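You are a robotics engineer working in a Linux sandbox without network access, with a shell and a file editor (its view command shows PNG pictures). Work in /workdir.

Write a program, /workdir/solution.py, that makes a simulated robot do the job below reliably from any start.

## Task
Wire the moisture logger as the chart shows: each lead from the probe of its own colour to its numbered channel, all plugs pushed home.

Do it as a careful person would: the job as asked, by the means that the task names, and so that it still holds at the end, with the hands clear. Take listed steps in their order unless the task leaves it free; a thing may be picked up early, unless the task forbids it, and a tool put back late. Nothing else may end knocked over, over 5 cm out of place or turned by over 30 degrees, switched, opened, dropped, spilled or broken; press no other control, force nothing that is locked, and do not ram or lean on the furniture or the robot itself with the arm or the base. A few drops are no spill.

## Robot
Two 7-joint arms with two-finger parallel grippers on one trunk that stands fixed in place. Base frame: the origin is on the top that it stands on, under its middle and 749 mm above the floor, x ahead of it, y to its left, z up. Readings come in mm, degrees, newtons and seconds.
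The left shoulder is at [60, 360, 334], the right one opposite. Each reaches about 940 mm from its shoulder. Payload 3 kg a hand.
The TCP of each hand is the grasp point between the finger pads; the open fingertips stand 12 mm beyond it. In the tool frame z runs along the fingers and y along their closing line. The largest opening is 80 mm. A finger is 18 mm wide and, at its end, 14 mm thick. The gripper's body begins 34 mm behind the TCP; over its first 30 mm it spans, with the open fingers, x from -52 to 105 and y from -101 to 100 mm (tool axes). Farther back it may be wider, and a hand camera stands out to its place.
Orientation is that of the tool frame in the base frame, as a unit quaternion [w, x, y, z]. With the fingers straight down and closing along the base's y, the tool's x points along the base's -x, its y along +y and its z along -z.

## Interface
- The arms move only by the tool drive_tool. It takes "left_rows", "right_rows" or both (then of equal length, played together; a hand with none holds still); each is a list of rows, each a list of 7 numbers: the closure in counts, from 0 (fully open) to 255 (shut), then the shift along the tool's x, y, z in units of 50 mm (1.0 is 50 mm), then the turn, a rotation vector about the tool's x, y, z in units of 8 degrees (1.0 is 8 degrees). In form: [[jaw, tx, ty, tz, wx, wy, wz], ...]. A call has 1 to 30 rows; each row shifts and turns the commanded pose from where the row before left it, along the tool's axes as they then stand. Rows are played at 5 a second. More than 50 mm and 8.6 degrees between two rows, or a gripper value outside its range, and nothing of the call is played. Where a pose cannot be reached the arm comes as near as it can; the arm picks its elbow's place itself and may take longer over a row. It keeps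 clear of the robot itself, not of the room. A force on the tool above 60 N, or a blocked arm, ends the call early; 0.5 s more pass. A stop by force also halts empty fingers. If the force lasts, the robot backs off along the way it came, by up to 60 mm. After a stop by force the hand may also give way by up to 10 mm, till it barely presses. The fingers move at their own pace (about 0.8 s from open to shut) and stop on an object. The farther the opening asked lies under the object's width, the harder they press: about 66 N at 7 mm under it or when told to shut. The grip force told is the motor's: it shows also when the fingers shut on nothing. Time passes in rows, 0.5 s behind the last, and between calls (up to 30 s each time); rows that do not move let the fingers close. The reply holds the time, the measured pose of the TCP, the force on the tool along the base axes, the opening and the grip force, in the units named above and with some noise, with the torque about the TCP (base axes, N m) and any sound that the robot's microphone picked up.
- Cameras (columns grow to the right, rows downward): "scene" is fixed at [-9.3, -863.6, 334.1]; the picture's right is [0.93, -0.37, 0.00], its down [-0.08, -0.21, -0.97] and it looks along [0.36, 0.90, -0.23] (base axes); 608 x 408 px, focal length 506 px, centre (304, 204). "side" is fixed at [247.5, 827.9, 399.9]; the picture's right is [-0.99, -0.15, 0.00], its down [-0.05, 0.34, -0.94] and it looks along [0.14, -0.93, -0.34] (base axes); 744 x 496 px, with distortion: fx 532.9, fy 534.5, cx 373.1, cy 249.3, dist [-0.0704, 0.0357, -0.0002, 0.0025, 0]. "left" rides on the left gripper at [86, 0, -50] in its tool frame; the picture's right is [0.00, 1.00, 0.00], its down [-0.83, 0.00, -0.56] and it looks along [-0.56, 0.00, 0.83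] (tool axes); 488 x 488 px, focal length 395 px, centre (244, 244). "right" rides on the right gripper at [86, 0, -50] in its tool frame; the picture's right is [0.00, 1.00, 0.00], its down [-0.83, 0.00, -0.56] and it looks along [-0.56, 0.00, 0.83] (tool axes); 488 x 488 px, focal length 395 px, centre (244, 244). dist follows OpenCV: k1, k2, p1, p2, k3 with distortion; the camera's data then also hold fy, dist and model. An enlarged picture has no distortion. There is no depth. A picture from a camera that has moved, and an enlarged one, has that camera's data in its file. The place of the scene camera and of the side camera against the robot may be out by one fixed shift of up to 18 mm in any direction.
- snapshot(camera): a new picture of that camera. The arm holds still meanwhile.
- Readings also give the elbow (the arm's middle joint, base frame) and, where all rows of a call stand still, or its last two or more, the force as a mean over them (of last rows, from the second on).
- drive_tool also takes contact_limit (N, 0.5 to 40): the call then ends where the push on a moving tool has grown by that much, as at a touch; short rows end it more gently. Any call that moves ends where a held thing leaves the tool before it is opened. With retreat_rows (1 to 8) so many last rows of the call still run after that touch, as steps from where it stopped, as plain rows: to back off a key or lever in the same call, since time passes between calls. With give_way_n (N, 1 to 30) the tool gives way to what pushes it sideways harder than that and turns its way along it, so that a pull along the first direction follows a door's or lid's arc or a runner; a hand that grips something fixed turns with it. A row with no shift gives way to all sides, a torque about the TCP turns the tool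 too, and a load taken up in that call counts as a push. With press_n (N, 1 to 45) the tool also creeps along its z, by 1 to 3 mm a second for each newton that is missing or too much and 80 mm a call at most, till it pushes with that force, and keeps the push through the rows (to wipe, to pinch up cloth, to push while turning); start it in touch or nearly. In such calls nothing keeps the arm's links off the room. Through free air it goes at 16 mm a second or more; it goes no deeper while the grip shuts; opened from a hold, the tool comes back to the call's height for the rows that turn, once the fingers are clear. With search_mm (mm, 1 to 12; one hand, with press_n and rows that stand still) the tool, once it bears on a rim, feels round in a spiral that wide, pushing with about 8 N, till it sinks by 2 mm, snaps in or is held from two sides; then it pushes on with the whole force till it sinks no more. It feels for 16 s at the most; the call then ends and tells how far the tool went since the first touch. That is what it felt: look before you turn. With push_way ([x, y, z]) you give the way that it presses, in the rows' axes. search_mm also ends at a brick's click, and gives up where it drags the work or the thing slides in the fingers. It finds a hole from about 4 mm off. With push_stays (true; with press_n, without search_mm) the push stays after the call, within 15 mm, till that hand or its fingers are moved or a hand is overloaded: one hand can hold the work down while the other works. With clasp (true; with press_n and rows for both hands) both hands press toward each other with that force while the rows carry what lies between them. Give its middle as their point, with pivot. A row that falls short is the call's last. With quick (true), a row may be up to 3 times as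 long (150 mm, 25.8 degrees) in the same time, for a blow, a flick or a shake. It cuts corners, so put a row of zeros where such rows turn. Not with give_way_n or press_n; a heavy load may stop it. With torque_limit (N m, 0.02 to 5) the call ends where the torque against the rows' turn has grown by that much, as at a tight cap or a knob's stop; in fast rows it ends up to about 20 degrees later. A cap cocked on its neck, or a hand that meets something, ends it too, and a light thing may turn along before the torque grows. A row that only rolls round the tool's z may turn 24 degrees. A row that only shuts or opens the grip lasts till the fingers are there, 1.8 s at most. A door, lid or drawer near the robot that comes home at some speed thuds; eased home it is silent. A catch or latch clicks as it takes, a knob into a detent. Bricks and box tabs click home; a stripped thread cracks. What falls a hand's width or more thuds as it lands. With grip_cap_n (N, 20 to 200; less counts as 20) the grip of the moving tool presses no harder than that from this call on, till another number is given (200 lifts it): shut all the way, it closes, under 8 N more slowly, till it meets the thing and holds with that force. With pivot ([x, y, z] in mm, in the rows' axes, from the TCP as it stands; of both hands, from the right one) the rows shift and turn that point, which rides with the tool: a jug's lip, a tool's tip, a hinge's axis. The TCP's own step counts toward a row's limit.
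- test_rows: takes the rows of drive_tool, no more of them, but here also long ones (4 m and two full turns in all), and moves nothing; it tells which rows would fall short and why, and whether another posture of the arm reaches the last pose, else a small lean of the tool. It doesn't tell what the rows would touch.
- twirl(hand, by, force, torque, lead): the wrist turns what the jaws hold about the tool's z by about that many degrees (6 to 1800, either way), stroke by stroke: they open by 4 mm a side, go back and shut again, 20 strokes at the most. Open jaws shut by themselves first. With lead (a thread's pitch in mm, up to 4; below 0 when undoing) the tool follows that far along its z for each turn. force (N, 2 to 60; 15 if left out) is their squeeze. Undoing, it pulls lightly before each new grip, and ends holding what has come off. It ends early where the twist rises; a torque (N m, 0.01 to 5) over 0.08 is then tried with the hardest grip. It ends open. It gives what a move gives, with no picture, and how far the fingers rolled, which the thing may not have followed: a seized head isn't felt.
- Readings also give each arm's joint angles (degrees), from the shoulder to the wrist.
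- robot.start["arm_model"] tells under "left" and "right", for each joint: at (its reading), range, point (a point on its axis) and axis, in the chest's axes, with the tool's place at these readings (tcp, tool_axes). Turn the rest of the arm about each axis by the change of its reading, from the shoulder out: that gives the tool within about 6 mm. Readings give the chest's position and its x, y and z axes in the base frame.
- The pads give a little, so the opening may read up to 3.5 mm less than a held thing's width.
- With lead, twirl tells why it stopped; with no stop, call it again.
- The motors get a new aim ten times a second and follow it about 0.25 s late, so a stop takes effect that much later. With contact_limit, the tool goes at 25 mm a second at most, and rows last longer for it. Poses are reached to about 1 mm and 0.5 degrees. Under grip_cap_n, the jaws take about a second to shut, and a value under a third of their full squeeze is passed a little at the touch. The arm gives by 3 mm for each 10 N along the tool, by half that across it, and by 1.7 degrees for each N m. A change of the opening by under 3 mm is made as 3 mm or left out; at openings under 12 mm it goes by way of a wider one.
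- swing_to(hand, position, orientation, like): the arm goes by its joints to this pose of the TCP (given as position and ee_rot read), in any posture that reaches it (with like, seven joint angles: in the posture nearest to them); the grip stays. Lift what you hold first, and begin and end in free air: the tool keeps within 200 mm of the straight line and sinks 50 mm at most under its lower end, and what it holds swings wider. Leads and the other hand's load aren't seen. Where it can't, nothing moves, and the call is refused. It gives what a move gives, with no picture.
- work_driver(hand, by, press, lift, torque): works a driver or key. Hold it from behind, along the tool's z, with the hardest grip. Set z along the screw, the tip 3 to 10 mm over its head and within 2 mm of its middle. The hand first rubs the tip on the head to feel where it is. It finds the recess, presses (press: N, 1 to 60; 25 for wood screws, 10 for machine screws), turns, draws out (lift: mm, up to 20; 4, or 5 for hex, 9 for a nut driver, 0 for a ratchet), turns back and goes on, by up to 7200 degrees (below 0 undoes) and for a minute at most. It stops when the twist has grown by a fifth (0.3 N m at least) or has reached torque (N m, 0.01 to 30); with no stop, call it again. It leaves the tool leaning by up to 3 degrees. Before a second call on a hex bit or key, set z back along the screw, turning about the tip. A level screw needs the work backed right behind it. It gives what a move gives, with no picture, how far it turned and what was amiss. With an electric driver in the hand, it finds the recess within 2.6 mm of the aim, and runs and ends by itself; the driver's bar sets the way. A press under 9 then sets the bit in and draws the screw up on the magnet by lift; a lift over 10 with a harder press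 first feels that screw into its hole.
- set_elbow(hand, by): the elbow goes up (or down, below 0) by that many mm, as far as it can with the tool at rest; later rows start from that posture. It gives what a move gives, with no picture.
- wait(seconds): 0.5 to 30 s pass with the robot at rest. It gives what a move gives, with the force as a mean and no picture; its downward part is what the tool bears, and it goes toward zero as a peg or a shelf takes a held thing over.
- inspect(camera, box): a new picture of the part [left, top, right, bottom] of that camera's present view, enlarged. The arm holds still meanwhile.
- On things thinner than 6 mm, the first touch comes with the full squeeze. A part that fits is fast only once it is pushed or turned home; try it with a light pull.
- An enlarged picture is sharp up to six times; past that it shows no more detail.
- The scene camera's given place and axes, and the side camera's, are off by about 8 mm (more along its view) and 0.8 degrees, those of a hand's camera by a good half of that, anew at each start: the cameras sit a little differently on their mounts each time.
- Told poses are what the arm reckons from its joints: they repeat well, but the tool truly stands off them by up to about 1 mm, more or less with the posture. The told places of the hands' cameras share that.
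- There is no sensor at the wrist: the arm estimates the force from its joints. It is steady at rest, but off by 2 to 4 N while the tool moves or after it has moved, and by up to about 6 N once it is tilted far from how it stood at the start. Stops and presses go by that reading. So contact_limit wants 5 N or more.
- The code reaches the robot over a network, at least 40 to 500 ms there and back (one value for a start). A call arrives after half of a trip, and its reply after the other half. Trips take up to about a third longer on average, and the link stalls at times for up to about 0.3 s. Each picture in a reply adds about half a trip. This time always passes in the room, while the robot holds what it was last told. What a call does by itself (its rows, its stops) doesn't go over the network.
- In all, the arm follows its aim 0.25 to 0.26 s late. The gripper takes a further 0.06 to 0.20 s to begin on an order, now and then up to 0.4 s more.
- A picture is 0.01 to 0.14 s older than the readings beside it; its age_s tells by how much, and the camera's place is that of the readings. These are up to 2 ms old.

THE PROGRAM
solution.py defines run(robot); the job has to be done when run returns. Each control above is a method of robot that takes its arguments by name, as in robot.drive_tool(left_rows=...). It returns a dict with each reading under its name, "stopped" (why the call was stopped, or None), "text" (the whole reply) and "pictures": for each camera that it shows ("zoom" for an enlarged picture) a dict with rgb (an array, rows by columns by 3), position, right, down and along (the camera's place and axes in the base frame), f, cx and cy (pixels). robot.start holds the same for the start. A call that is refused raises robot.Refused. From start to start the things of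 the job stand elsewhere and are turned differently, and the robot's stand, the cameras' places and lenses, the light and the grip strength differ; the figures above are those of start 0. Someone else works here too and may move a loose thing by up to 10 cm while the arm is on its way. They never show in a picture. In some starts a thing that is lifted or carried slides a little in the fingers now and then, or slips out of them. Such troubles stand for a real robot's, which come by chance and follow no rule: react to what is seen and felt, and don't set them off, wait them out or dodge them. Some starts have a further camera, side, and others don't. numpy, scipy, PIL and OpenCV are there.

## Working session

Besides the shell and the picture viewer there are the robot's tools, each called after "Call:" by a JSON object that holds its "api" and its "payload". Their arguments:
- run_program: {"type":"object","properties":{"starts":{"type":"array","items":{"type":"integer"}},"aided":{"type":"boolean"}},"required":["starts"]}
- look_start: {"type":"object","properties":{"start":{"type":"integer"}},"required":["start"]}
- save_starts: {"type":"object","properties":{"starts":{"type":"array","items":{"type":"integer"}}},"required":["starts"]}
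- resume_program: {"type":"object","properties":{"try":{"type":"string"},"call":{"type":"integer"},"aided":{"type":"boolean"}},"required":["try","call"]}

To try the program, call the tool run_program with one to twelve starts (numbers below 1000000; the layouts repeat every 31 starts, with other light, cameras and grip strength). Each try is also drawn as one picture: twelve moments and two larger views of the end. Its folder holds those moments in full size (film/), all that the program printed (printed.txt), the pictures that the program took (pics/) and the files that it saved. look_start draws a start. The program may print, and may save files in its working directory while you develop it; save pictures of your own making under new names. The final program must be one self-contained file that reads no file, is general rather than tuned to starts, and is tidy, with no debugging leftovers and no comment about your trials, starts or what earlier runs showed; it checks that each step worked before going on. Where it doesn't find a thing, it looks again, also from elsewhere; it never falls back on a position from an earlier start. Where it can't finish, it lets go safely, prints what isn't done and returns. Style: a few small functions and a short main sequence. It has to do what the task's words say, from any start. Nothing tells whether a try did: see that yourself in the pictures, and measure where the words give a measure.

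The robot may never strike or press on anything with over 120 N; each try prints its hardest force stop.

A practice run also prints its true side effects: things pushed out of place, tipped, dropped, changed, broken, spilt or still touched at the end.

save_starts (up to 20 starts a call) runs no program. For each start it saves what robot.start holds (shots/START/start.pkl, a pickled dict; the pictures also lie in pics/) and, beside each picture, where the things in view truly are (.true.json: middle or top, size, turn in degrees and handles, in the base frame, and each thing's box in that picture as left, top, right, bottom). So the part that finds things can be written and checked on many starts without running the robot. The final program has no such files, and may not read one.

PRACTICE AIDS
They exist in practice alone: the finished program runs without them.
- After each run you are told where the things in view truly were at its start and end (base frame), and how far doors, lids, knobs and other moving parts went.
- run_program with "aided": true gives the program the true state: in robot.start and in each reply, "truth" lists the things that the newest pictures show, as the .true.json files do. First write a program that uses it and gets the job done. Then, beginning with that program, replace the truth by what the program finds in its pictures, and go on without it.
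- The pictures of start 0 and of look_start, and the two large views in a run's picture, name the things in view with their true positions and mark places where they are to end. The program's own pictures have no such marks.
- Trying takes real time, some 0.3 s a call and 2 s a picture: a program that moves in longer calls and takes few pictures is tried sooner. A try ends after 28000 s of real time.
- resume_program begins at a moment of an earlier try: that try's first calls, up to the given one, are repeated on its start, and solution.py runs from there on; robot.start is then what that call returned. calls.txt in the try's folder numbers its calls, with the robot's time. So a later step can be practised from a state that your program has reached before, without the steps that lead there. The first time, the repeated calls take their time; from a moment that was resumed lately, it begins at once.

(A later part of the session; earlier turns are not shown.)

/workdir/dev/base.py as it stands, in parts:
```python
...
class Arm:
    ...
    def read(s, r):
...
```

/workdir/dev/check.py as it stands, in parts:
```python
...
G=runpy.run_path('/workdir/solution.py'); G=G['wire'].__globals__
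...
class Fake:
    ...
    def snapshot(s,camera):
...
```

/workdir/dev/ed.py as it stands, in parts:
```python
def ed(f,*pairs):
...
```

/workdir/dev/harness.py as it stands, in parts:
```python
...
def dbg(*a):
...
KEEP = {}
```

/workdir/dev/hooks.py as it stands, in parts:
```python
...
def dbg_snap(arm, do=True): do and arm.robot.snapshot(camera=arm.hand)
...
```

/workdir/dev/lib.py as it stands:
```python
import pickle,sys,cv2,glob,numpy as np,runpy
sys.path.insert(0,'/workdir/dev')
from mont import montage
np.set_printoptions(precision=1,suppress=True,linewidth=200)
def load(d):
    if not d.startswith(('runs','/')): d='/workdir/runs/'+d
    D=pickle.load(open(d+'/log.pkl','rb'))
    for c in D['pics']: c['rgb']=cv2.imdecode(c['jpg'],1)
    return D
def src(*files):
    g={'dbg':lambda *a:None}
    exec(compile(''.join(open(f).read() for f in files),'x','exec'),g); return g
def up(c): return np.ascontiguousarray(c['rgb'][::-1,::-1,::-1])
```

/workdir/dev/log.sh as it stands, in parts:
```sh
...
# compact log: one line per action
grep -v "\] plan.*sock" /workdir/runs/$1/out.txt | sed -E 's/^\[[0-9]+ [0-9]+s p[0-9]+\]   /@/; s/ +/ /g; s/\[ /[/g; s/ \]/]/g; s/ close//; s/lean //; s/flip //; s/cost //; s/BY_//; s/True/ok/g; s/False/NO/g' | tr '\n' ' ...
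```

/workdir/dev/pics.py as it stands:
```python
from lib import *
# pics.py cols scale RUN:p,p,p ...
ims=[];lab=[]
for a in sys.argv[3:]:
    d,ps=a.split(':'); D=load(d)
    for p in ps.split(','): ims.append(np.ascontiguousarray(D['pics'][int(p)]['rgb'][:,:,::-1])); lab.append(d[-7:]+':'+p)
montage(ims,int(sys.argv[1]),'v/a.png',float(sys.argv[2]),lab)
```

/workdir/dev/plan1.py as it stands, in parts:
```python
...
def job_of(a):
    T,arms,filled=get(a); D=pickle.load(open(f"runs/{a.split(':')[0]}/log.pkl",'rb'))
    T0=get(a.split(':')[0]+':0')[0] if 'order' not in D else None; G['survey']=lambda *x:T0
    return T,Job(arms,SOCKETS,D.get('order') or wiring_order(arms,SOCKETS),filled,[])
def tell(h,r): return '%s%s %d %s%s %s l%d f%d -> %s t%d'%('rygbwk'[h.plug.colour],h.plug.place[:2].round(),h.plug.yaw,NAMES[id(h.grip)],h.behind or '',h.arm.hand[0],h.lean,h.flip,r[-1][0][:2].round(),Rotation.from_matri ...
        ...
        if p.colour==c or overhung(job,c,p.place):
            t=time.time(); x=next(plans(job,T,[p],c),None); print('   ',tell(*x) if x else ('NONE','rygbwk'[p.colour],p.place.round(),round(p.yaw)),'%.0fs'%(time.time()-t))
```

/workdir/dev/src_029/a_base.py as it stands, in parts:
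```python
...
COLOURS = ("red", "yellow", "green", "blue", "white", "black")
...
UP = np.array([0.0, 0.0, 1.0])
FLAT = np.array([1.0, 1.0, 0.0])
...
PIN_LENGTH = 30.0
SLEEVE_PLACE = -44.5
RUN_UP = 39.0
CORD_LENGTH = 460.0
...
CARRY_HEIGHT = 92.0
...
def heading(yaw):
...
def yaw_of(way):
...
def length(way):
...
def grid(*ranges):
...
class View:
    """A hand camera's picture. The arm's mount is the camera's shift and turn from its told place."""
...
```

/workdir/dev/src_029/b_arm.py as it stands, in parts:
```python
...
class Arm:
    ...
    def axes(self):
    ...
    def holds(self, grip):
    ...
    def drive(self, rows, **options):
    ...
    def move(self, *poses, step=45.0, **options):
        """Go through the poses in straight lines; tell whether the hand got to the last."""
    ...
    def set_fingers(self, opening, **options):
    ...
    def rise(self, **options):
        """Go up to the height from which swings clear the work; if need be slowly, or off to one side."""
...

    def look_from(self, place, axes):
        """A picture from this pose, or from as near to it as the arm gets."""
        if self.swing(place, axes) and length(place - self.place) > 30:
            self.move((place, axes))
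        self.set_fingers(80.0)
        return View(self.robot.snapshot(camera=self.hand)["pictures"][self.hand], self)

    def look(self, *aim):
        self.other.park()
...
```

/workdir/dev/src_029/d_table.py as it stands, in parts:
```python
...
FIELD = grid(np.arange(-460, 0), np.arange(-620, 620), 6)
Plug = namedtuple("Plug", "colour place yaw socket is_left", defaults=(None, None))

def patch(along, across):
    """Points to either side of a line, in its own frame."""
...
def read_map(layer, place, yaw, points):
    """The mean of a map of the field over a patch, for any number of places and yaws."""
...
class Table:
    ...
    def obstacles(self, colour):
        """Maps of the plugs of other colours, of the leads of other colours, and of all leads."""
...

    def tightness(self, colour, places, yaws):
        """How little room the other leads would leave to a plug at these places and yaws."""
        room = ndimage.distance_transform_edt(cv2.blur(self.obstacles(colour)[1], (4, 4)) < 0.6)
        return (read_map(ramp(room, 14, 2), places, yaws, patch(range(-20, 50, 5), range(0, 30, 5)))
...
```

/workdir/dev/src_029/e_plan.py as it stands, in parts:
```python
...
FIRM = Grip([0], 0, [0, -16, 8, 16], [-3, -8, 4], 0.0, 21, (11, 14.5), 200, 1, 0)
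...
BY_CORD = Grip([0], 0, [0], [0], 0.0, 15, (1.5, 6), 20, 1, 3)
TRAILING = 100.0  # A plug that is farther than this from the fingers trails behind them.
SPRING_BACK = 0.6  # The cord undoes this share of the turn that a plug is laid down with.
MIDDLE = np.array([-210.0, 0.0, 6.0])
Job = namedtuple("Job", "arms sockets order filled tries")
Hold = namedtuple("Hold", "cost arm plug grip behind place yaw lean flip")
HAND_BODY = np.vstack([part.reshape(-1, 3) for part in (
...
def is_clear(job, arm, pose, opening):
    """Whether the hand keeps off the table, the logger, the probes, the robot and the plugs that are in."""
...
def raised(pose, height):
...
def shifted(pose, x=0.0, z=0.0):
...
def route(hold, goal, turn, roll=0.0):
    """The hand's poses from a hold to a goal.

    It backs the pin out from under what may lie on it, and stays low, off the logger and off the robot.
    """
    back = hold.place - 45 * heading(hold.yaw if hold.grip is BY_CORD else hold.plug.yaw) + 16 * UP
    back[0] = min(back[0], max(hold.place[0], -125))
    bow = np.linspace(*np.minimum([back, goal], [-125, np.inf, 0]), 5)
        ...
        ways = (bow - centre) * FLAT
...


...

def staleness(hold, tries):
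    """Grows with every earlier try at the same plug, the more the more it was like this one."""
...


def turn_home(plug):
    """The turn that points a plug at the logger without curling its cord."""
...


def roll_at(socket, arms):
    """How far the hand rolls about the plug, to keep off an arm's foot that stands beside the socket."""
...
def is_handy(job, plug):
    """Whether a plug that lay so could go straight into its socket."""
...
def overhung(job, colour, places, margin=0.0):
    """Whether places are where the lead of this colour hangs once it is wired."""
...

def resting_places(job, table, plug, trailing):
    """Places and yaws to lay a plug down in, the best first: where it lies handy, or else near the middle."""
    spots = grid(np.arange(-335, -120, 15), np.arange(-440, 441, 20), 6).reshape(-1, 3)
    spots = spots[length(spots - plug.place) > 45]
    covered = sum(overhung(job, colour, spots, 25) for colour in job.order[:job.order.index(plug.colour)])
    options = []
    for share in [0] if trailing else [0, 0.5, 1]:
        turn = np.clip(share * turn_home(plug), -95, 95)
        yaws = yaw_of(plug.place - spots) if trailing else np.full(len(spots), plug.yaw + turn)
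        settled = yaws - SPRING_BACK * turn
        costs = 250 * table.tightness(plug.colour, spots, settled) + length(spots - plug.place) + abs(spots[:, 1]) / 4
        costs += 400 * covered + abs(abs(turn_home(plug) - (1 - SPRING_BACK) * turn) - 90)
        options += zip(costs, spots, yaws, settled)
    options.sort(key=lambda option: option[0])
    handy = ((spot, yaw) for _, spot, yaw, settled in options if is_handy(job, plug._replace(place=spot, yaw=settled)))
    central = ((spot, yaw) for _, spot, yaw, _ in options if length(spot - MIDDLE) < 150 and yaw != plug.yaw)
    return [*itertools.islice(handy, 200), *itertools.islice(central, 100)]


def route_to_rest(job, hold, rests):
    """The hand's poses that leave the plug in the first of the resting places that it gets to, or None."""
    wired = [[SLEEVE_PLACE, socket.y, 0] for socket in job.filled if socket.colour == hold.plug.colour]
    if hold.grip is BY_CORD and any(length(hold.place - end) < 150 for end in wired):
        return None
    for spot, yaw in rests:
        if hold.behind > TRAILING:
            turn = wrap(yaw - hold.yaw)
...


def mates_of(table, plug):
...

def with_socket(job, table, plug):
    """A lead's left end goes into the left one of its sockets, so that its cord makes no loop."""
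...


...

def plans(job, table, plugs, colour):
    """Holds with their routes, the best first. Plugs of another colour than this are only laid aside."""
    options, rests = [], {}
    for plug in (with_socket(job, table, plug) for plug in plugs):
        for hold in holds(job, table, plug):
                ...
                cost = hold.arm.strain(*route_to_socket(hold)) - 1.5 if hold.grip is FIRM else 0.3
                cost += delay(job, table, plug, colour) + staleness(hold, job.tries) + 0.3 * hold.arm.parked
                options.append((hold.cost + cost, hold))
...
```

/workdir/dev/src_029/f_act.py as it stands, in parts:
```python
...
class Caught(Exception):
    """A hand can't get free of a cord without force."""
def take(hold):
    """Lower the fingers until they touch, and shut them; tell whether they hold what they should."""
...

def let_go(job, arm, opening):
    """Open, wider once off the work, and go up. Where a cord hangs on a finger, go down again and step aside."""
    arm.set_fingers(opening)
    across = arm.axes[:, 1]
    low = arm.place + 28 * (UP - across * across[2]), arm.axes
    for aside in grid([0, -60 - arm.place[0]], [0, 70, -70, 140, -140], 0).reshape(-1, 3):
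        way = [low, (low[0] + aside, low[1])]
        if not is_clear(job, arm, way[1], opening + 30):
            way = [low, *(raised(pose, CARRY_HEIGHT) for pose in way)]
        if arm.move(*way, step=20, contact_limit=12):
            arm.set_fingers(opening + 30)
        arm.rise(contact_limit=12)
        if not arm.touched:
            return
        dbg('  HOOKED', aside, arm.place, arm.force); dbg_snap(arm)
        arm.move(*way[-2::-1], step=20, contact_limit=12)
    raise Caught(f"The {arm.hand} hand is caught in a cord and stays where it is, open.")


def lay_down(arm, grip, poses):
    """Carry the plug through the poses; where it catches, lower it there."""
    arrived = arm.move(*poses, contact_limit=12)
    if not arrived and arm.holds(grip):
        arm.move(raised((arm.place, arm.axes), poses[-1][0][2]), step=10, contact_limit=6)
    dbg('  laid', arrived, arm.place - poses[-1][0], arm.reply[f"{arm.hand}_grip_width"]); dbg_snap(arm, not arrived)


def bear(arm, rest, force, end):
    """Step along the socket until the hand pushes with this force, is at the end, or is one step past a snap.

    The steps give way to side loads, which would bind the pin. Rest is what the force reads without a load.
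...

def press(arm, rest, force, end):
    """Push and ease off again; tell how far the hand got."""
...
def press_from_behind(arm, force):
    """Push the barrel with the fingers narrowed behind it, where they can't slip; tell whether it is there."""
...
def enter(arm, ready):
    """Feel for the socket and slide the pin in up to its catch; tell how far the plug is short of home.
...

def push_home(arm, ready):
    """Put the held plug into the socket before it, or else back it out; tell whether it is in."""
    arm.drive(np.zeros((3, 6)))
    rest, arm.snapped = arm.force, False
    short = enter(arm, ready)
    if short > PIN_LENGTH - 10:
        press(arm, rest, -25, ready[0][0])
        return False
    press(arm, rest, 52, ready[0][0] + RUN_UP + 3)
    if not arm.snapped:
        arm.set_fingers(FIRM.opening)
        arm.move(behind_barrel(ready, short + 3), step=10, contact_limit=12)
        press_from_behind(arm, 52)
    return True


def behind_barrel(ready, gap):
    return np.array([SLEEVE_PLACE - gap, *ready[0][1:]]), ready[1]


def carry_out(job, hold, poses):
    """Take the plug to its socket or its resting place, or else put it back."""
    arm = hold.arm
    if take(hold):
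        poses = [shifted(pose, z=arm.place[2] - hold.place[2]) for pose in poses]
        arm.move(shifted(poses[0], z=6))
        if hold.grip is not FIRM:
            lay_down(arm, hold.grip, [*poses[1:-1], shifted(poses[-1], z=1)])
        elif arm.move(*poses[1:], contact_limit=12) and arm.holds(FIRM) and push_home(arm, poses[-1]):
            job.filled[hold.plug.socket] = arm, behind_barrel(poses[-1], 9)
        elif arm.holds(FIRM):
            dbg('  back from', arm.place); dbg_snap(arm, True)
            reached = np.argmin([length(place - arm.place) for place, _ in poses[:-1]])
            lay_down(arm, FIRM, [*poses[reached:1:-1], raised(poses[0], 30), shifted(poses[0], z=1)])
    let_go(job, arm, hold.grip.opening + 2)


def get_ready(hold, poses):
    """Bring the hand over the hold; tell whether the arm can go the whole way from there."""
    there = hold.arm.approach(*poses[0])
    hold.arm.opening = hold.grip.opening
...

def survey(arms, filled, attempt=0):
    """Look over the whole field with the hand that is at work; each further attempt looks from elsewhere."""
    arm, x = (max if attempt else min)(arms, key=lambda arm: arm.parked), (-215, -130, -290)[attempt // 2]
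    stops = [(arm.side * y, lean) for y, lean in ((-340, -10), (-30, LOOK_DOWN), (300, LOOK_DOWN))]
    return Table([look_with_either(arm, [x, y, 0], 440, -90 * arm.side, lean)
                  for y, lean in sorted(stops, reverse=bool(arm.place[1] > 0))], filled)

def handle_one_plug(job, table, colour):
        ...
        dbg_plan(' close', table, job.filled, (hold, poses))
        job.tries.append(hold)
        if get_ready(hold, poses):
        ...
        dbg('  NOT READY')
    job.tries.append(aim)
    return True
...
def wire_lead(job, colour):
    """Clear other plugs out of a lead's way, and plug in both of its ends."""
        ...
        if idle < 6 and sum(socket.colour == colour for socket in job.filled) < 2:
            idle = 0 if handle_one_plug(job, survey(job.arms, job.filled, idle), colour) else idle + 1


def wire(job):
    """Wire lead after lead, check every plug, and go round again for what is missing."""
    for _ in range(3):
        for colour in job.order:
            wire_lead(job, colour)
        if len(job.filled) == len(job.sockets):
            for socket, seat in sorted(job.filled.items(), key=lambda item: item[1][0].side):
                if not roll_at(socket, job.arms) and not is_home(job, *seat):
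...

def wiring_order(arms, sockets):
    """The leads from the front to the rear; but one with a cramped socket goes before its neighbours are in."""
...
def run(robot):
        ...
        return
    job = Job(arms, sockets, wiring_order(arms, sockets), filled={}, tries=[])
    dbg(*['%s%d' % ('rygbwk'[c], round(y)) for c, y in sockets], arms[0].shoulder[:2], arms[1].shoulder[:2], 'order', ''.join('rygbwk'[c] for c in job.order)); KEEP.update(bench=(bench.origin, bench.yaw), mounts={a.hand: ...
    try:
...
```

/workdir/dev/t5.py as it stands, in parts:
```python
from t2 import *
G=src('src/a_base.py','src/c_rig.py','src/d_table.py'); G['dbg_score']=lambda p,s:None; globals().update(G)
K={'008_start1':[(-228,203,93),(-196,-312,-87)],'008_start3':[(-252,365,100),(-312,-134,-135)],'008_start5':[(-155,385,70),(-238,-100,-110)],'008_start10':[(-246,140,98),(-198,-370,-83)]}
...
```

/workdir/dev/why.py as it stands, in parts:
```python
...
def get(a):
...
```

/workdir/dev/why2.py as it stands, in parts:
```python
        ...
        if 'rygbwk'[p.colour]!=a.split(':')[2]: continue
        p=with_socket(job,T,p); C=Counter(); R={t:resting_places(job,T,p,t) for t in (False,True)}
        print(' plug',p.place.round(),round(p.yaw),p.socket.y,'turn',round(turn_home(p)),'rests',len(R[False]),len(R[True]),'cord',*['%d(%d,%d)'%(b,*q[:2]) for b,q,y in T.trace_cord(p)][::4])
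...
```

View /workdir/v/a.png

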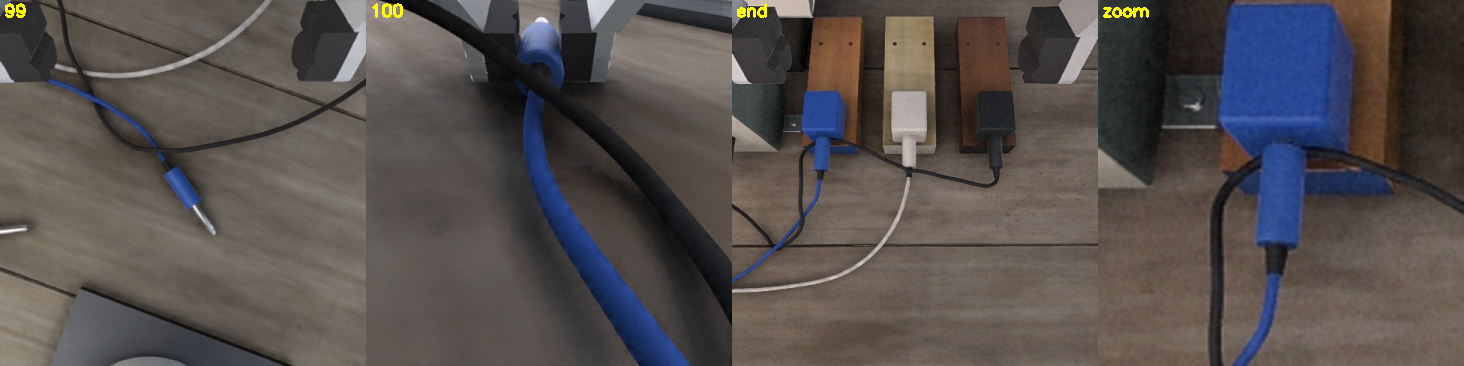

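```bash
cd /workdir && f(){ grep -A3 -E "close.* $2 " runs/029_start$1/out.txt | grep -E "close.* $2 |laid False|NOT|back from|took.* (-?0\.[0-9]|4[45]\.[0-9]|2[0-3]\.[0-9])$" | sed -E 's/ [0-9]+s p/ p/; s/close [0-9]+ [0-9]+//; s/cost //; s/ +/ /g'; echo; }; f 51 black; f 28 black; f 56 white; f 56 yellow; f 30 yellow; f 27 white; grep -h "passed its limit" runs/029_*/trace.txt | sed -E 's/joint=\S+//; s/wire\/wire_lead\/handle_one_plug//' | cut -c1-170
```

```text
[752 p109] black (-300,331,100) FIRM right lean 16 flip 0 0.6 -> (-59,-120) sock -120
[801 p115] black (-248,-185,-77) BY_ENDS left lean 34 flip 180 3.4 -> (-215,60) sock -400
[829 p120] black (-322,45,-107) BY_ENDS left lean 0 flip 0 2.7 -> (-275,40) sock -400
[857 p125] black (-312,35,-102) BY_SIDES left lean 16 flip 0 3.1 -> (-155,40) sock -400
[886 p130] black (-165,36,-16) FIRM right lean -16 flip 0 1.0 -> (-52,-400) sock -400
[1409 p152] black (-53,-409,-15) BY_CORD 90 right lean 0 flip 0 4.5 -> (-208,-370) sock -400
[1436 p157] black (-129,-414,-24) FIRM right lean -16 flip 0 0.2 -> (-59,-400) sock -400

[669 p102] black (-215,387,53) FIRM right lean 8 flip 180 0.7 -> (-59,-120) sock -120
[714 p107] black (-225,-125,-21) BY_SIDES left lean 16 flip 0 2.3 -> (-215,-80) sock -401
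[741 p112] black (-235,-105,-29) BY_ENDS left lean 0 flip 180 2.7 -> (-215,-60) sock -401
[769 p117] black (-237,-77,-41) FIRM right lean 0 flip 0 0.8 -> (-59,-401) sock -401

[303 p52] white (-115,304,86) BY_SIDES right lean 0 flip 0 2.0 -> (-260,20) sock 24
[500 p84] white (-122,-262,-95) FIRM left lean 16 flip 0 0.2 -> (-59,-310) sock -310
[547 p89] white (-156,146,117) BY_ENDS right lean 0 flip 0 2.5 -> (-260,20) sock 24
[558 p90] laid False [105.8 73.2 14.2] 32.8
[576 p95] white (-144,107,110) BY_ENDS right lean 0 flip 0 2.5 -> (-260,20) sock 24
[587 p96] laid False [130.8 45.9 17.2] 32.8
[605 p101] white (-125,90,106) BY_SIDES right lean 0 flip 0 2.9 -> (-260,20) sock 24
[616 p102] laid False [138.3 48.2 8.8] 12.8
[634 p107] white (-117,83,96) FIRM left lean 8 flip 180 1.0 -> (-64,24) sock 24
[645 p108] back from [-115.3 53.5 32.7]
[665 p113] white (-119,83,94) FIRM right lean 16 flip 0 0.2 -> (-59,24) sock 24
[675 p114] back from [-114.7 52.8 39.4]
[694 p119] white (-120,81,89) BY_ENDS right lean 0 flip 0 2.5 -> (-260,20) sock 24
[701 p119] took [ 0.3 -0.1 5.7] 0.0
[724 p125] white (-135,70,101) BY_ENDS right lean 0 flip 180 3.0 -> (-266,19) sock 24
[752 p130] white (-264,28,138) FIRM left lean 8 flip 180 0.1 -> (-59,24) sock 24

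[1026 p166] yellow (-321,-192,-135) BY_SIDES right lean 34 flip 180 4.2 -> (-275,-160) sock -24
[1029 p166] NOT READY
[1029 p166] yellow (-321,-192,-135) BY_CORD 60 left lean 0 flip 0 4.5 -> (-341,-112) sock -24
[1056 p171] yellow (-280,-132,-4) FIRM left lean 8 flip 180 0.9 -> (-59,-24) sock -24
[1059 p171] NOT READY
[1059 p171] yellow (-280,-132,-4) FIRM left lean 16 flip 0 1.0 -> (-59,-24) sock -24
[1061 p171] NOT READY
[1061 p171] yellow (-280,-132,-4) FIRM left lean 16 flip 180 1.0 -> (-59,-24) sock -24
[1063 p171] NOT READY
[1076 p175] yellow (-280,-132,-4) BY_ENDS left lean 18 flip 0 3.0 -> (-275,-80) sock -24
[1103 p180] yellow (-273,-88,22) FIRM left lean 8 flip 180 0.5 -> (-59,-24) sock -24
[1148 p185] yellow (-325,291,77) BY_CORD 135 right lean 0 flip 0 4.8 -> (-214,129) sock 310
[1175 p190] yellow (-307,260,89) FIRM right lean 16 flip 0 1.1 -> (-59,310) sock 310

[559 p97] yellow (-237,-323,-46) BY_SIDES right lean 34 flip 180 2.9 -> (-230,-160) sock -24
[587 p102] yellow (-225,-163,-14) BY_SIDES left lean 16 flip 0 2.3 -> (-245,-120) sock -24
[614 p107] yellow (-243,-121,3) BY_ENDS left lean 18 flip 0 2.9 -> (-215,-80) sock -24
[641 p112] yellow (-216,-82,7) FIRM left lean 8 flip 180 0.2 -> (-59,-24) sock -24
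[673 p117] yellow (-388,145,80) BY_ENDS left lean 34 flip 180 3.7 -> (-335,140) sock 310
[700 p122] yellow (-340,141,80) FIRM left lean 0 flip 180 0.5 -> (-59,310) sock 310

[127 p27] white (-115,216,96) BY_ENDS right lean 0 flip 0 2.5 -> (-125,300) sock 24
[348 p62] white (-125,302,99) FIRM right lean 16 flip 0 1.0 -> (-64,24) sock 24
[389 p67] white (-140,-270,-109) FIRM right lean 8 flip 180 1.0 -> (-59,-310) sock -310
[392 p67] NOT READY
[392 p67] white (-140,-270,-109) FIRM right lean 16 flip 180 1.1 -> (-59,-310) sock -310
[394 p67] NOT READY
[394 p67] white (-140,-270,-109) FIRM right lean 8 flip 180 1.4 -> (-64,-310) sock -310
[396 p67] NOT READY
[410 p71] white (-140,-270,-109) BY_SIDES left lean 16 flip 0 2.4 -> (-125,-140) sock -310
[438 p76] white (-120,-169,-105) FIRM right lean 0 flip 180 0.7 -> (-59,-310) sock -310
[443 p76] took [ 0.4 0.5 64.8] 21.3
[462 p81] white (-120,-169,-105) BY_SIDES left lean 0 flip 0 2.0 -> (-275,-40) sock -310
[490 p86] white (-287,-59,-151) FIRM right lean 8 flip 180 1.0 -> (-59,-310) sock -310
[493 p86] NOT READY
[493 p86] white (-287,-59,-151) FIRM right lean 16 flip 180 1.0 -> (-59,-310) sock -310

1139 2640.5 drive_tool left wire/is_home/press_from_behind/press/bear/drive posit=[450.8,-65.5,49.2] ft_fo=[0.0,0.3,0.3] grip_=11.0  stops so far: 1, the hardest at 60 N 
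2054 5407.6 drive_tool left /carry_out/take/set_fingers/drive posit=[280.8,227.3,19.8] ft_fo=[1.1,-0.1,-0.3] grip_=31.5  stops so far: 1, the hardest at 60 N stopped in r
709 1720.4 drive_tool right /carry_out/take/move/<genexpr>/drive posit=[222.2,-130.3,12.1] ft_fo=[0.8,1.2,-0.8] grip_=20.9  stops so far: 1, the hardest at 60 N stopped i
301 603.9 drive_tool left /carry_out/take/set_fingers/drive posit=[396.1,304.9,18.5] ft_fo=[1.7,-0.9,-0.5] grip_=39.9  stops so far: 1, the hardest at 60 N stopped in row
```

```bash
cd /workdir && python3 dev/pics.py 4 0.75 029_start34:140,141,142,143 029_start56:95,96,108,119; grep -B3 -A3 HOOKED runs/029_start56/out.txt | cut -c1-140
```

```text
[690 1483s p118] plan 5 7 white (-117,82,88) BY_ENDS  right lean 0 flip 0 cost 2.5 -> (-260,20) sock 24
[694 1492s p119]  close 5 7 white (-120,81,89) BY_ENDS  right lean 0 flip 0 cost 2.5 -> (-260,20) sock 24
[701 1507s p119]   took [ 0.3 -0.1  5.7] 0.0
[706 1515s p120]   HOOKED [0. 0. 0.] [-112.9   92.    87.9] [ 4.  10.4 -1.7]
[720 1545s p124] plan 5 7 white (-135,70,101) BY_ENDS  right lean 0 flip 180 cost 2.5 -> (-260,20) sock 24
[724 1553s p125]  close 5 7 white (-135,70,101) BY_ENDS  right lean 0 flip 180 cost 3.0 -> (-266,19) sock 24
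[731 1570s p125]   took [-0.1  0.6  1.9] 32.8
```

View /workdir/v/a.png

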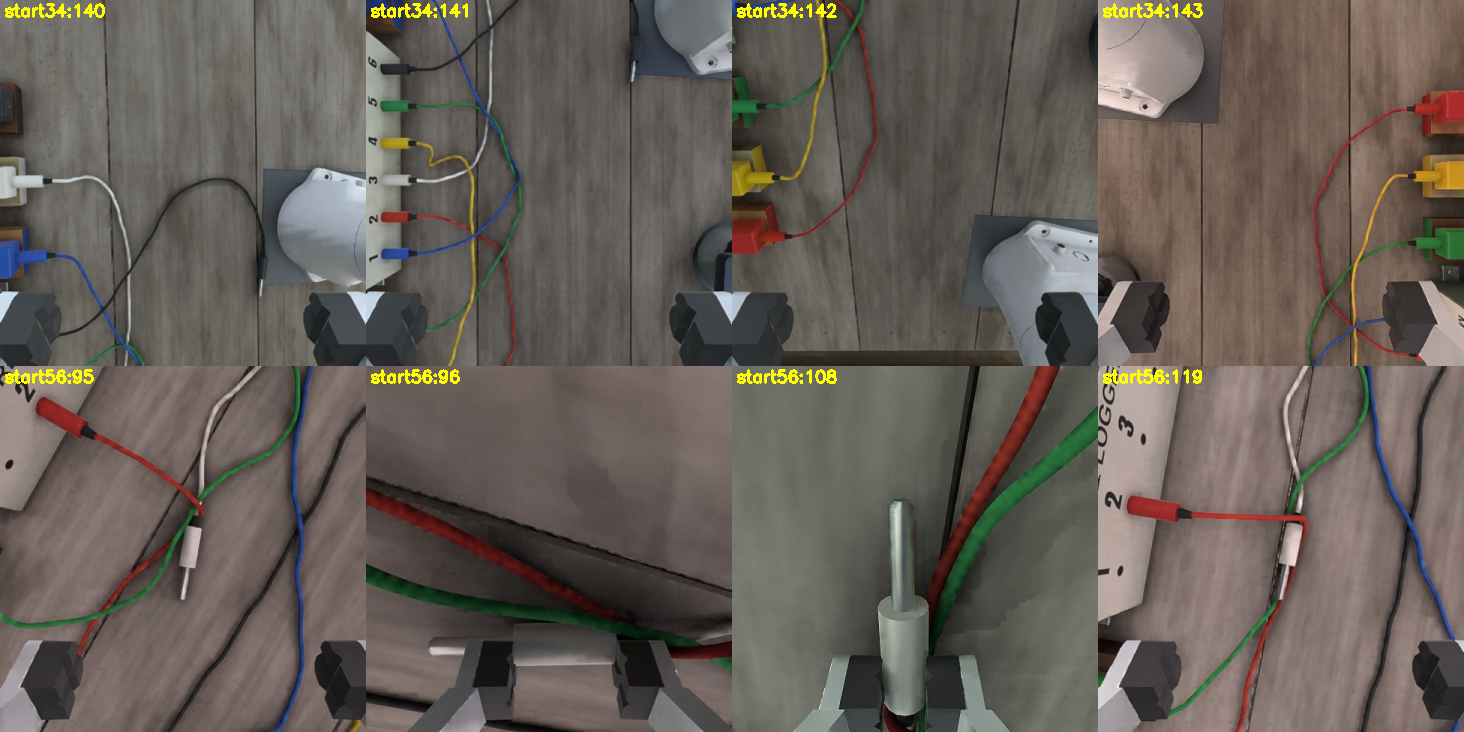

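```bash
cd /workdir && cat > /tmp/e2.py <<'EOF'
import sys; sys.path.insert(0,'dev')
from ed import ed
def sub(f,a,b,new):
    s=open(f).read(); i=s.index(a); j=s.index(b,i) if b else len(s); open(f,'w').write(s[:i]+new+s[j:])
ed('src/b_arm.py','''    def look_from(self, place, axes):''','''    def picture(self, opening=80.0):
        self.set_fingers(opening)
        return View(self.robot.snapshot(camera=self.hand)["pictures"][self.hand], self)

    def is_draped(self):
        """Whether anything in the picture moves along with the fingers as they open."""
        before, after = (np.log(cv2.blur(self.picture(opening).rgb[:-170], (5, 5)) + 10.0) for opening in (55, 80))
        change = abs(after - before - np.median(after - before, (0, 1))).max(-1)
        dbg('  drape', *['%.4f' % (change > t).mean() for t in (0.2, 0.3, 0.45)])
        return (change > 0.3).mean() > 0.012

    def look_from(self, place, axes):''',
'''        self.set_fingers(80.0)
        return View(self.robot.snapshot(camera=self.hand)["pictures"][self.hand], self)

    def look(''','''        return self.picture()

    def look(''')
ed('src/d_table.py','''"colour place yaw socket is_left", defaults=(None, None))''','''"colour place yaw socket is_left retreat", defaults=(None, None, 0))''',
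'''    def tightness(''','''    def is_pinned(self, plug):
        """Whether another lead crosses the plug's pin."""
        return read_map(self.obstacles(plug.colour)[1], plug.place, plug.yaw, self.BESIDE_PIN) > 0.06

    def tightness(''',
'''    AHEAD = ''','''    BESIDE_PIN = patch(range(15, 52), range(7, 13))
    AHEAD = ''')
ed('src/e_plan.py','''    """The hand's poses from a hold to a goal.

    It backs the pin out from under what may lie on it, and stays low, off the logger and off the robot.
    """
    back = hold.place - 45 * heading(hold.yaw if hold.grip is BY_CORD else hold.plug.yaw) + 16 * UP
''','''    """The hand's poses from a hold to a goal. They stay low, off the logger and off the robot."""
    back = hold.place - hold.plug.retreat * heading(hold.yaw if hold.grip is BY_CORD else hold.plug.yaw) + 16 * UP
''')
sub('src/e_plan.py','def staleness','def turn_home','''def earlier_tries(job, plug):
    return [(hold, poses) for hold, poses in job.tries if hold.plug.socket == plug.socket]


def staleness(job, hold):
    """Grows with every earlier try at the same plug, the more the more it was like this one."""
    return sum(0.4 + (length(old.place - hold.place) < 35) * (1.2 + 3 * (old.arm is hold.arm and old.flip == hold.flip))
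               for old, _ in earlier_tries(job, hold.plug) if old.grip is hold.grip)


''')
sub('src/e_plan.py','def resting_places','def route_to_rest','''def resting_places(job, table, plug, trailing):
    """Places and yaws to lay a plug down in, the best first: where it settles handy, or else near the middle."""
    spots = grid(np.arange(-335, -120, 15), np.arange(-440, 441, 20), 6).reshape(-1, 3)
    spots = spots[length(spots - plug.place) > 60]
    settled = spots + 25 * heading(yaw_of(plug.place - spots))
    base_costs = length(spots - plug.place) + abs(spots[:, 1]) / 4
    base_costs += 300 * sum(overhung(job, colour, spots, 25) for colour in job.order[:job.order.index(plug.colour)])
    base_costs += 150 * sum(length(spots - poses[-1][0]) < 70 for _, poses in earlier_tries(job, plug))
    options = []
    for share in [0] if trailing else [0, 0.5, 1]:
        turn = np.clip(share * turn_home(plug), -95, 95)
        yaws = yaw_of(plug.place - spots) if trailing else np.full(len(spots), plug.yaw + KEPT_TURN * turn)
        costs = base_costs + 250 * table.tightness(plug.colour, spots, yaws)
        costs += abs(abs(turn_home(plug) - KEPT_TURN * turn) - 90)
        options += [Rest(cost, spot, yaw + (1 - KEPT_TURN) * turn, plug._replace(place=place, yaw=yaw, retreat=0))
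                    for cost, spot, yaw, place in zip(costs, spots, yaws, settled)]
    handy = (rest for rest in sorted(options, key=lambda rest: rest.cost) if is_handy(job, rest.settled))
    central = (rest for rest in sorted(options, key=lambda rest: rest.cost + 3 * length(rest.spot - MIDDLE))
               if length(rest.spot - MIDDLE) < max(150 * (rest.yaw != plug.yaw), length(plug.place - MIDDLE) - 50))
    return [*itertools.islice(handy, 200), *itertools.islice(central, 400 if trailing else 150)]


''')
ed('src/e_plan.py','SPRING_BACK = 0.6  # The cord undoes this share of the turn that a plug is laid down with.','KEPT_TURN = 0.4  # A plug that is laid down springs back, and keeps about this share of its turn.',
'''Hold = namedtuple(''','''Rest = namedtuple("Rest", "cost spot yaw settled")
Hold = namedtuple(''',
'    for spot, yaw in rests:','    for _, spot, yaw, _ in rests:',
'staleness(hold, job.tries)','staleness(job, hold)',
'for plug in (with_socket(job, table, plug) for plug in plugs)','for plug in (assigned(job, table, plug) for plug in plugs)')
sub('src/e_plan.py','def with_socket','def plans','''def assigned(job, table, plug):
    """The plug with its socket: the left one for a lead's left end, so that its cord makes no loop.

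    A pin is backed out from under a cord; where a try left the plug in its place, the next does the opposite.
    """
    pair, mates = sorted(socket for socket in job.sockets if socket.colour == plug.colour), mates_of(table, plug)
    is_left = plug.place[1] > mates[0].place[1] if mates else plug.yaw > 0
    socket = (max if is_left else min)(socket for socket in pair if socket not in job.filled)
    plug = plug._replace(socket=socket, is_left=socket == pair[1], retreat=45 * table.is_pinned(plug))
    for old, _ in earlier_tries(job, plug)[-1:]:
        if length(old.plug.place - plug.place) < 50:
            return plug._replace(retreat=45 - old.plug.retreat)
    return plug


def awkwardness(job, place):
    """How hard a plug is to take at this place, for being near to the logger or to an arm's foot."""
    to_foot = min(length((place - arm.shoulder) * FLAT) for arm in job.arms)
    return max(0, place[0] + 190) / 20 + max(0, 290 - to_foot) / 12


def delay(job, table, plug, colour):
    """How well a plug can wait while the lead of this colour is wired.

    Plugs in its way go first, from the rear. Then goes the end that drags or shoves its mate to the better place.
    """
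    if plug.colour != colour:
        return plug.place[0] / 20 - 15 + 5 * sum(old.plug.socket == plug.socket for old, _ in job.tries[-12:])
    for mate in mates_of(table, plug):
        way = mate.place - [SLEEVE_PLACE, plug.socket.y, 6]
        slack = CORD_LENGTH + 25 - length(way)
        if slack < 0:
            return awkwardness(job, mate.place + slack * way / length(way)) - slack / 60
        return max(awkwardness(job, mate.place + shove * heading(mate.yaw)) for shove in (0, slack / 2))
    return 0


''')
sub('src/f_act.py','def let_go','def bear','''def let_go(job, arm, opening):
    """Open, wider once off the work, and go up. Where a cord hangs on a finger, go down again and step aside."""
    arm.set_fingers(opening)
    across, way = arm.axes[:, 1], []
    low = arm.place + 28 * (UP - across * across[2]), arm.axes
    for aside in grid([0, -60 - arm.place[0]], [0, 70, -70, 140, -140], 0).reshape(-1, 3):
        down, way = way[::-1], [low, (low[0] + aside, low[1])]
        if not is_clear(job, arm, way[1], opening + 30):
            way = [low, *(raised(pose, CARRY_HEIGHT) for pose in way)]
        if arm.move(*down, *way, step=20, contact_limit=12):
            arm.set_fingers(opening + 30)
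        arm.rise(contact_limit=12)
        if not arm.touched and not arm.is_draped():
            return
        dbg('  HOOKED', aside, arm.place, arm.force); dbg_snap(arm)
    if arm.touched:
        arm.move(way[-1], step=20, contact_limit=12)
        raise Caught(f"The {arm.hand} hand is caught in a cord and stays where it is, open.")


def lay_down(arm, grip, poses):
    """Carry the plug through the poses; where it catches, lower it there. Tell whether it is down."""
    arrived = arm.move(*poses[:-1], shifted(poses[-1], z=1), contact_limit=12)
    if not arrived and arm.holds(grip):
        arm.move(raised((arm.place, arm.axes), poses[-1][0][2] + 1), step=10, contact_limit=6)
    dbg('  laid', arrived, arm.place - poses[-1][0], arm.reply[f"{arm.hand}_grip_width"]); dbg_snap(arm, not arrived)
    return arm.place[2] < 40


''')
sub('src/f_act.py','def push_home','def get_ready','''def push_home(arm, ready):
    """Push the held plug into the socket before it until it snaps, or else back it out; tell whether it is in."""
    arm.drive(np.zeros((3, 6)))
    rest, arm.snapped = arm.force, False
    short = enter(arm, ready)
    if short < PIN_LENGTH - 10 and abs(arm.place[2] - ready[0][2]) < 9:
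        press(arm, rest, 52, ready[0][0] + RUN_UP + 3)
        held = arm.place, arm.axes
        if not arm.snapped:
            arm.set_fingers(FIRM.opening)
            arm.move(behind_barrel(ready, short + 3), step=10, contact_limit=12)
            press_from_behind(arm, 52)
        if not arm.snapped:
            arm.set_fingers(FIRM.opening)
            arm.move(held, step=10, contact_limit=12)
            arm.set_fingers(0.0)
    if arm.snapped:
        return True
    press(arm, rest, -48, ready[0][0])
    return False


def behind_barrel(ready, gap):
    return np.array([SLEEVE_PLACE - gap, *ready[0][1:]]), ready[1]


def carry_out(job, hold, poses):
    """Take the plug to its socket or its resting place, or else put it back."""
    arm, grip = hold.arm, hold.grip
    if take(hold):
        poses = [shifted(pose, z=arm.place[2] - hold.place[2]) for pose in poses]
        arm.move(shifted(poses[0], z=6))
        if grip is FIRM:
            done = arm.move(*poses[1:], contact_limit=12) and arm.holds(FIRM) and push_home(arm, poses[-1])
            if done:
                job.filled[hold.plug.socket] = arm, behind_barrel(poses[-1], 9)
        else:
            done = lay_down(arm, grip, poses[1:])
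        if not done and arm.holds(grip):
            dbg('  back from', arm.place); dbg_snap(arm, True)
            reached = np.argmin([length(place - arm.place) for place, _ in poses[:-1]])
            lay_down(arm, grip, [*poses[reached:1:-1], raised(poses[0], 30), poses[0]])
    let_go(job, arm, grip.opening + 2)


''')
ed('src/f_act.py','job.tries.append(hold)','job.tries.append((hold, poses))','job.tries.append(aim)','job.tries.append(first)',
'''        for colour in job.order:
            wire_lead(job, colour)
''','''        for colour in job.order:
            if not must_wait(job, colour):
                wire_lead(job, colour)
''',
'''    """Wire lead after lead, check every plug, and go round again for what is missing."""
''','''    """Wire the leads from the front to the rear, check every plug, and go round again for what is missing."""
    plugs = survey(job).plugs
    depths = [-np.mean([plug.place[0] for plug in plugs if plug.colour == colour] or MIDDLE[0]) for colour in job.order]
    job.order.sort(key=lambda colour: (must_wait(job, colour), depths[colour]))
    dbg('order', ''.join('rygbwk'[c] for c in job.order))
''',
'''def wire(job):''','''def must_wait(job, colour):
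    """Whether this lead's plug would bar the way to a cramped socket that is still empty."""
    return any(own.colour == colour and 0 < abs(own.y - other.y) < 100 and roll_at(other, job.arms)
               for own, other in itertools.product(job.sockets, repeat=2) if other not in job.filled)


def wire(job):''',
'def survey(arms, filled, attempt=0):','def survey(job, attempt=0):',
'(max if attempt else min)(arms,','(max if attempt else min)(job.arms,',
'arm.place[1] > 0))], filled)','arm.place[1] > 0))], job.filled)',
'survey(job.arms, job.filled, idle)','survey(job, idle)',
'wiring_order(arms, sockets), filled','order=list(range(len(COLOURS))), filled',
""", 'order', ''.join('rygbwk'[c] for c in job.order)); KEEP""","); KEEP")
sub('src/f_act.py','def wiring_order','def run','')
ed('dev/why2.py','with_socket','assigned')
ed('dev/plan1.py',"""    T0=get(a.split(':')[0]+':0')[0] if 'order' not in D else None; G['survey']=lambda *x:T0
""","","wiring_order(arms,SOCKETS)","[2,4,0,3,5,1]")
EOF
python3 /tmp/e2.py; cat >> dev/ed.py <<'EOF'
def sub(f,a,b,new):
    f='/workdir/'+f; s=open(f).read(); i=s.index(a); j=s.index(b,i) if b else len(s); open(f,'w').write(s[:i]+new+s[j:])
EOF
python3 - <<'EOF'
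import sys; sys.path.insert(0,'/workdir/dev')
from ed import ed
ed('dev/plan1.py',"'%.0fs'%(time.time()-t))","'cost %.1f delay %.1f retreat %d'%(x[0].cost,delay(job,T,x[0].plug,c),x[0].plug.retreat) if x else '','%.0fs'%(time.time()-t))")
EOF
sh dev/build.sh; python3 dev/plan1.py 029_start27:864:k 029_start29:719:k 029_start29:729:k 029_start29:740:k 029_start27:820:k 029_start29:688:k 029_start34:775:k 029_start51:752:k 029_start51:801:k 029_start56:500:w 029_start56:576:w 029_start26:648:b | tr -s ' '
```

```text
unused ['os']
029_start27:864:k gwrbky blockers 0
 k[-258. -317.] -82 BY_CORD225 l l0 f0 -> [-209. -18.] t31 cost 6.4 delay 0.0 retreat 0 3s
029_start29:719:k wgrbyk blockers 0
 k[-300. -300.] -52 BY_SIDES r l34 f180 -> [-185. -380.] t0 cost 3.2 delay 0.0 retreat 0 2s
029_start29:729:k wgrbyk blockers 0
 k[-300. -300.] -54 BY_SIDES r l34 f180 -> [-185. -380.] t0 cost 3.4 delay 0.0 retreat 0 2s
029_start29:740:k wgrbyk blockers 0
 k[-300. -300.] -52 BY_SIDES r l34 f180 -> [-185. -380.] t0 cost 3.3 delay 0.0 retreat 0 2s
029_start27:820:k gwrbky blockers 0
 k[-226. 326.] 96 FIRM r l16 f0 -> [ -59. -120.] t-96 cost 1.0 delay 18.6 retreat 0 0s
 k[-261. -185.] -119 BY_SIDES l l16 f0 -> [-208. 44.] t94 cost 3.9 delay 5.8 retreat 0 2s
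029_start29:688:k wgrbyk blockers 0
 k[-255. 211.] 84 FIRM r l16 f0 -> [ -59. -120.] t-84 cost 0.2 delay 10.8 retreat 0 0s
 k[-299. -286.] -76 BY_ENDS l l34 f180 -> [-200. 20.] t38 cost 3.8 delay 2.7 retreat 0 5s
029_start34:775:k rwgbyk blockers 0
 k[-254. 364.] 99 FIRM r l16 f0 -> [ -59. -120.] t-99 cost 0.8 delay 20.0 retreat 0 0s
 k[-315. -130.] -138 BY_SIDES r l34 f180 -> [-140. -400.] t94 cost 4.2 delay 6.0 retreat 0 6s
029_start51:752:k rgbwky blockers 0
 k[-256. -157.] -112 BY_ENDS l l18 f0 -> [-125. -20.] t95 cost 3.6 delay 4.8 retreat 0 5s
 k[-300. 330.] 100 FIRM r l16 f0 -> [ -59. -120.] t-100 cost 0.6 delay 12.0 retreat 0 0s
029_start51:801:k rgbwky blockers 0
 k[-248. -185.] -77 BY_ENDS l l34 f180 -> [-200. 80.] t38 cost 3.4 delay 0.0 retreat 0 5s
029_start56:500:w grwkby blockers 0
 w[-122. -262.] -95 FIRM l l16 f0 -> [ -59. -310.] t95 cost 0.2 delay 0.0 retreat 0 0s
 w[-273. 86.] -163 FIRM r l16 f0 -> [-59. 24.] t163 cost 1.3 delay 5.1 retreat 45 0s
029_start56:576:w grwkby blockers 1
 w[-144. 107.] 110 BY_ENDS r l0 f0 -> [-260. 20.] t-55 cost 2.5 delay 0.0 retreat 0 1s
029_start26:648:b gwrkby blockers 0
 b[-217. -291.] -126 FIRM l l16 f0 -> [ -59. -220.] t126 cost 0.7 delay 0.0 retreat 0 0s
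```

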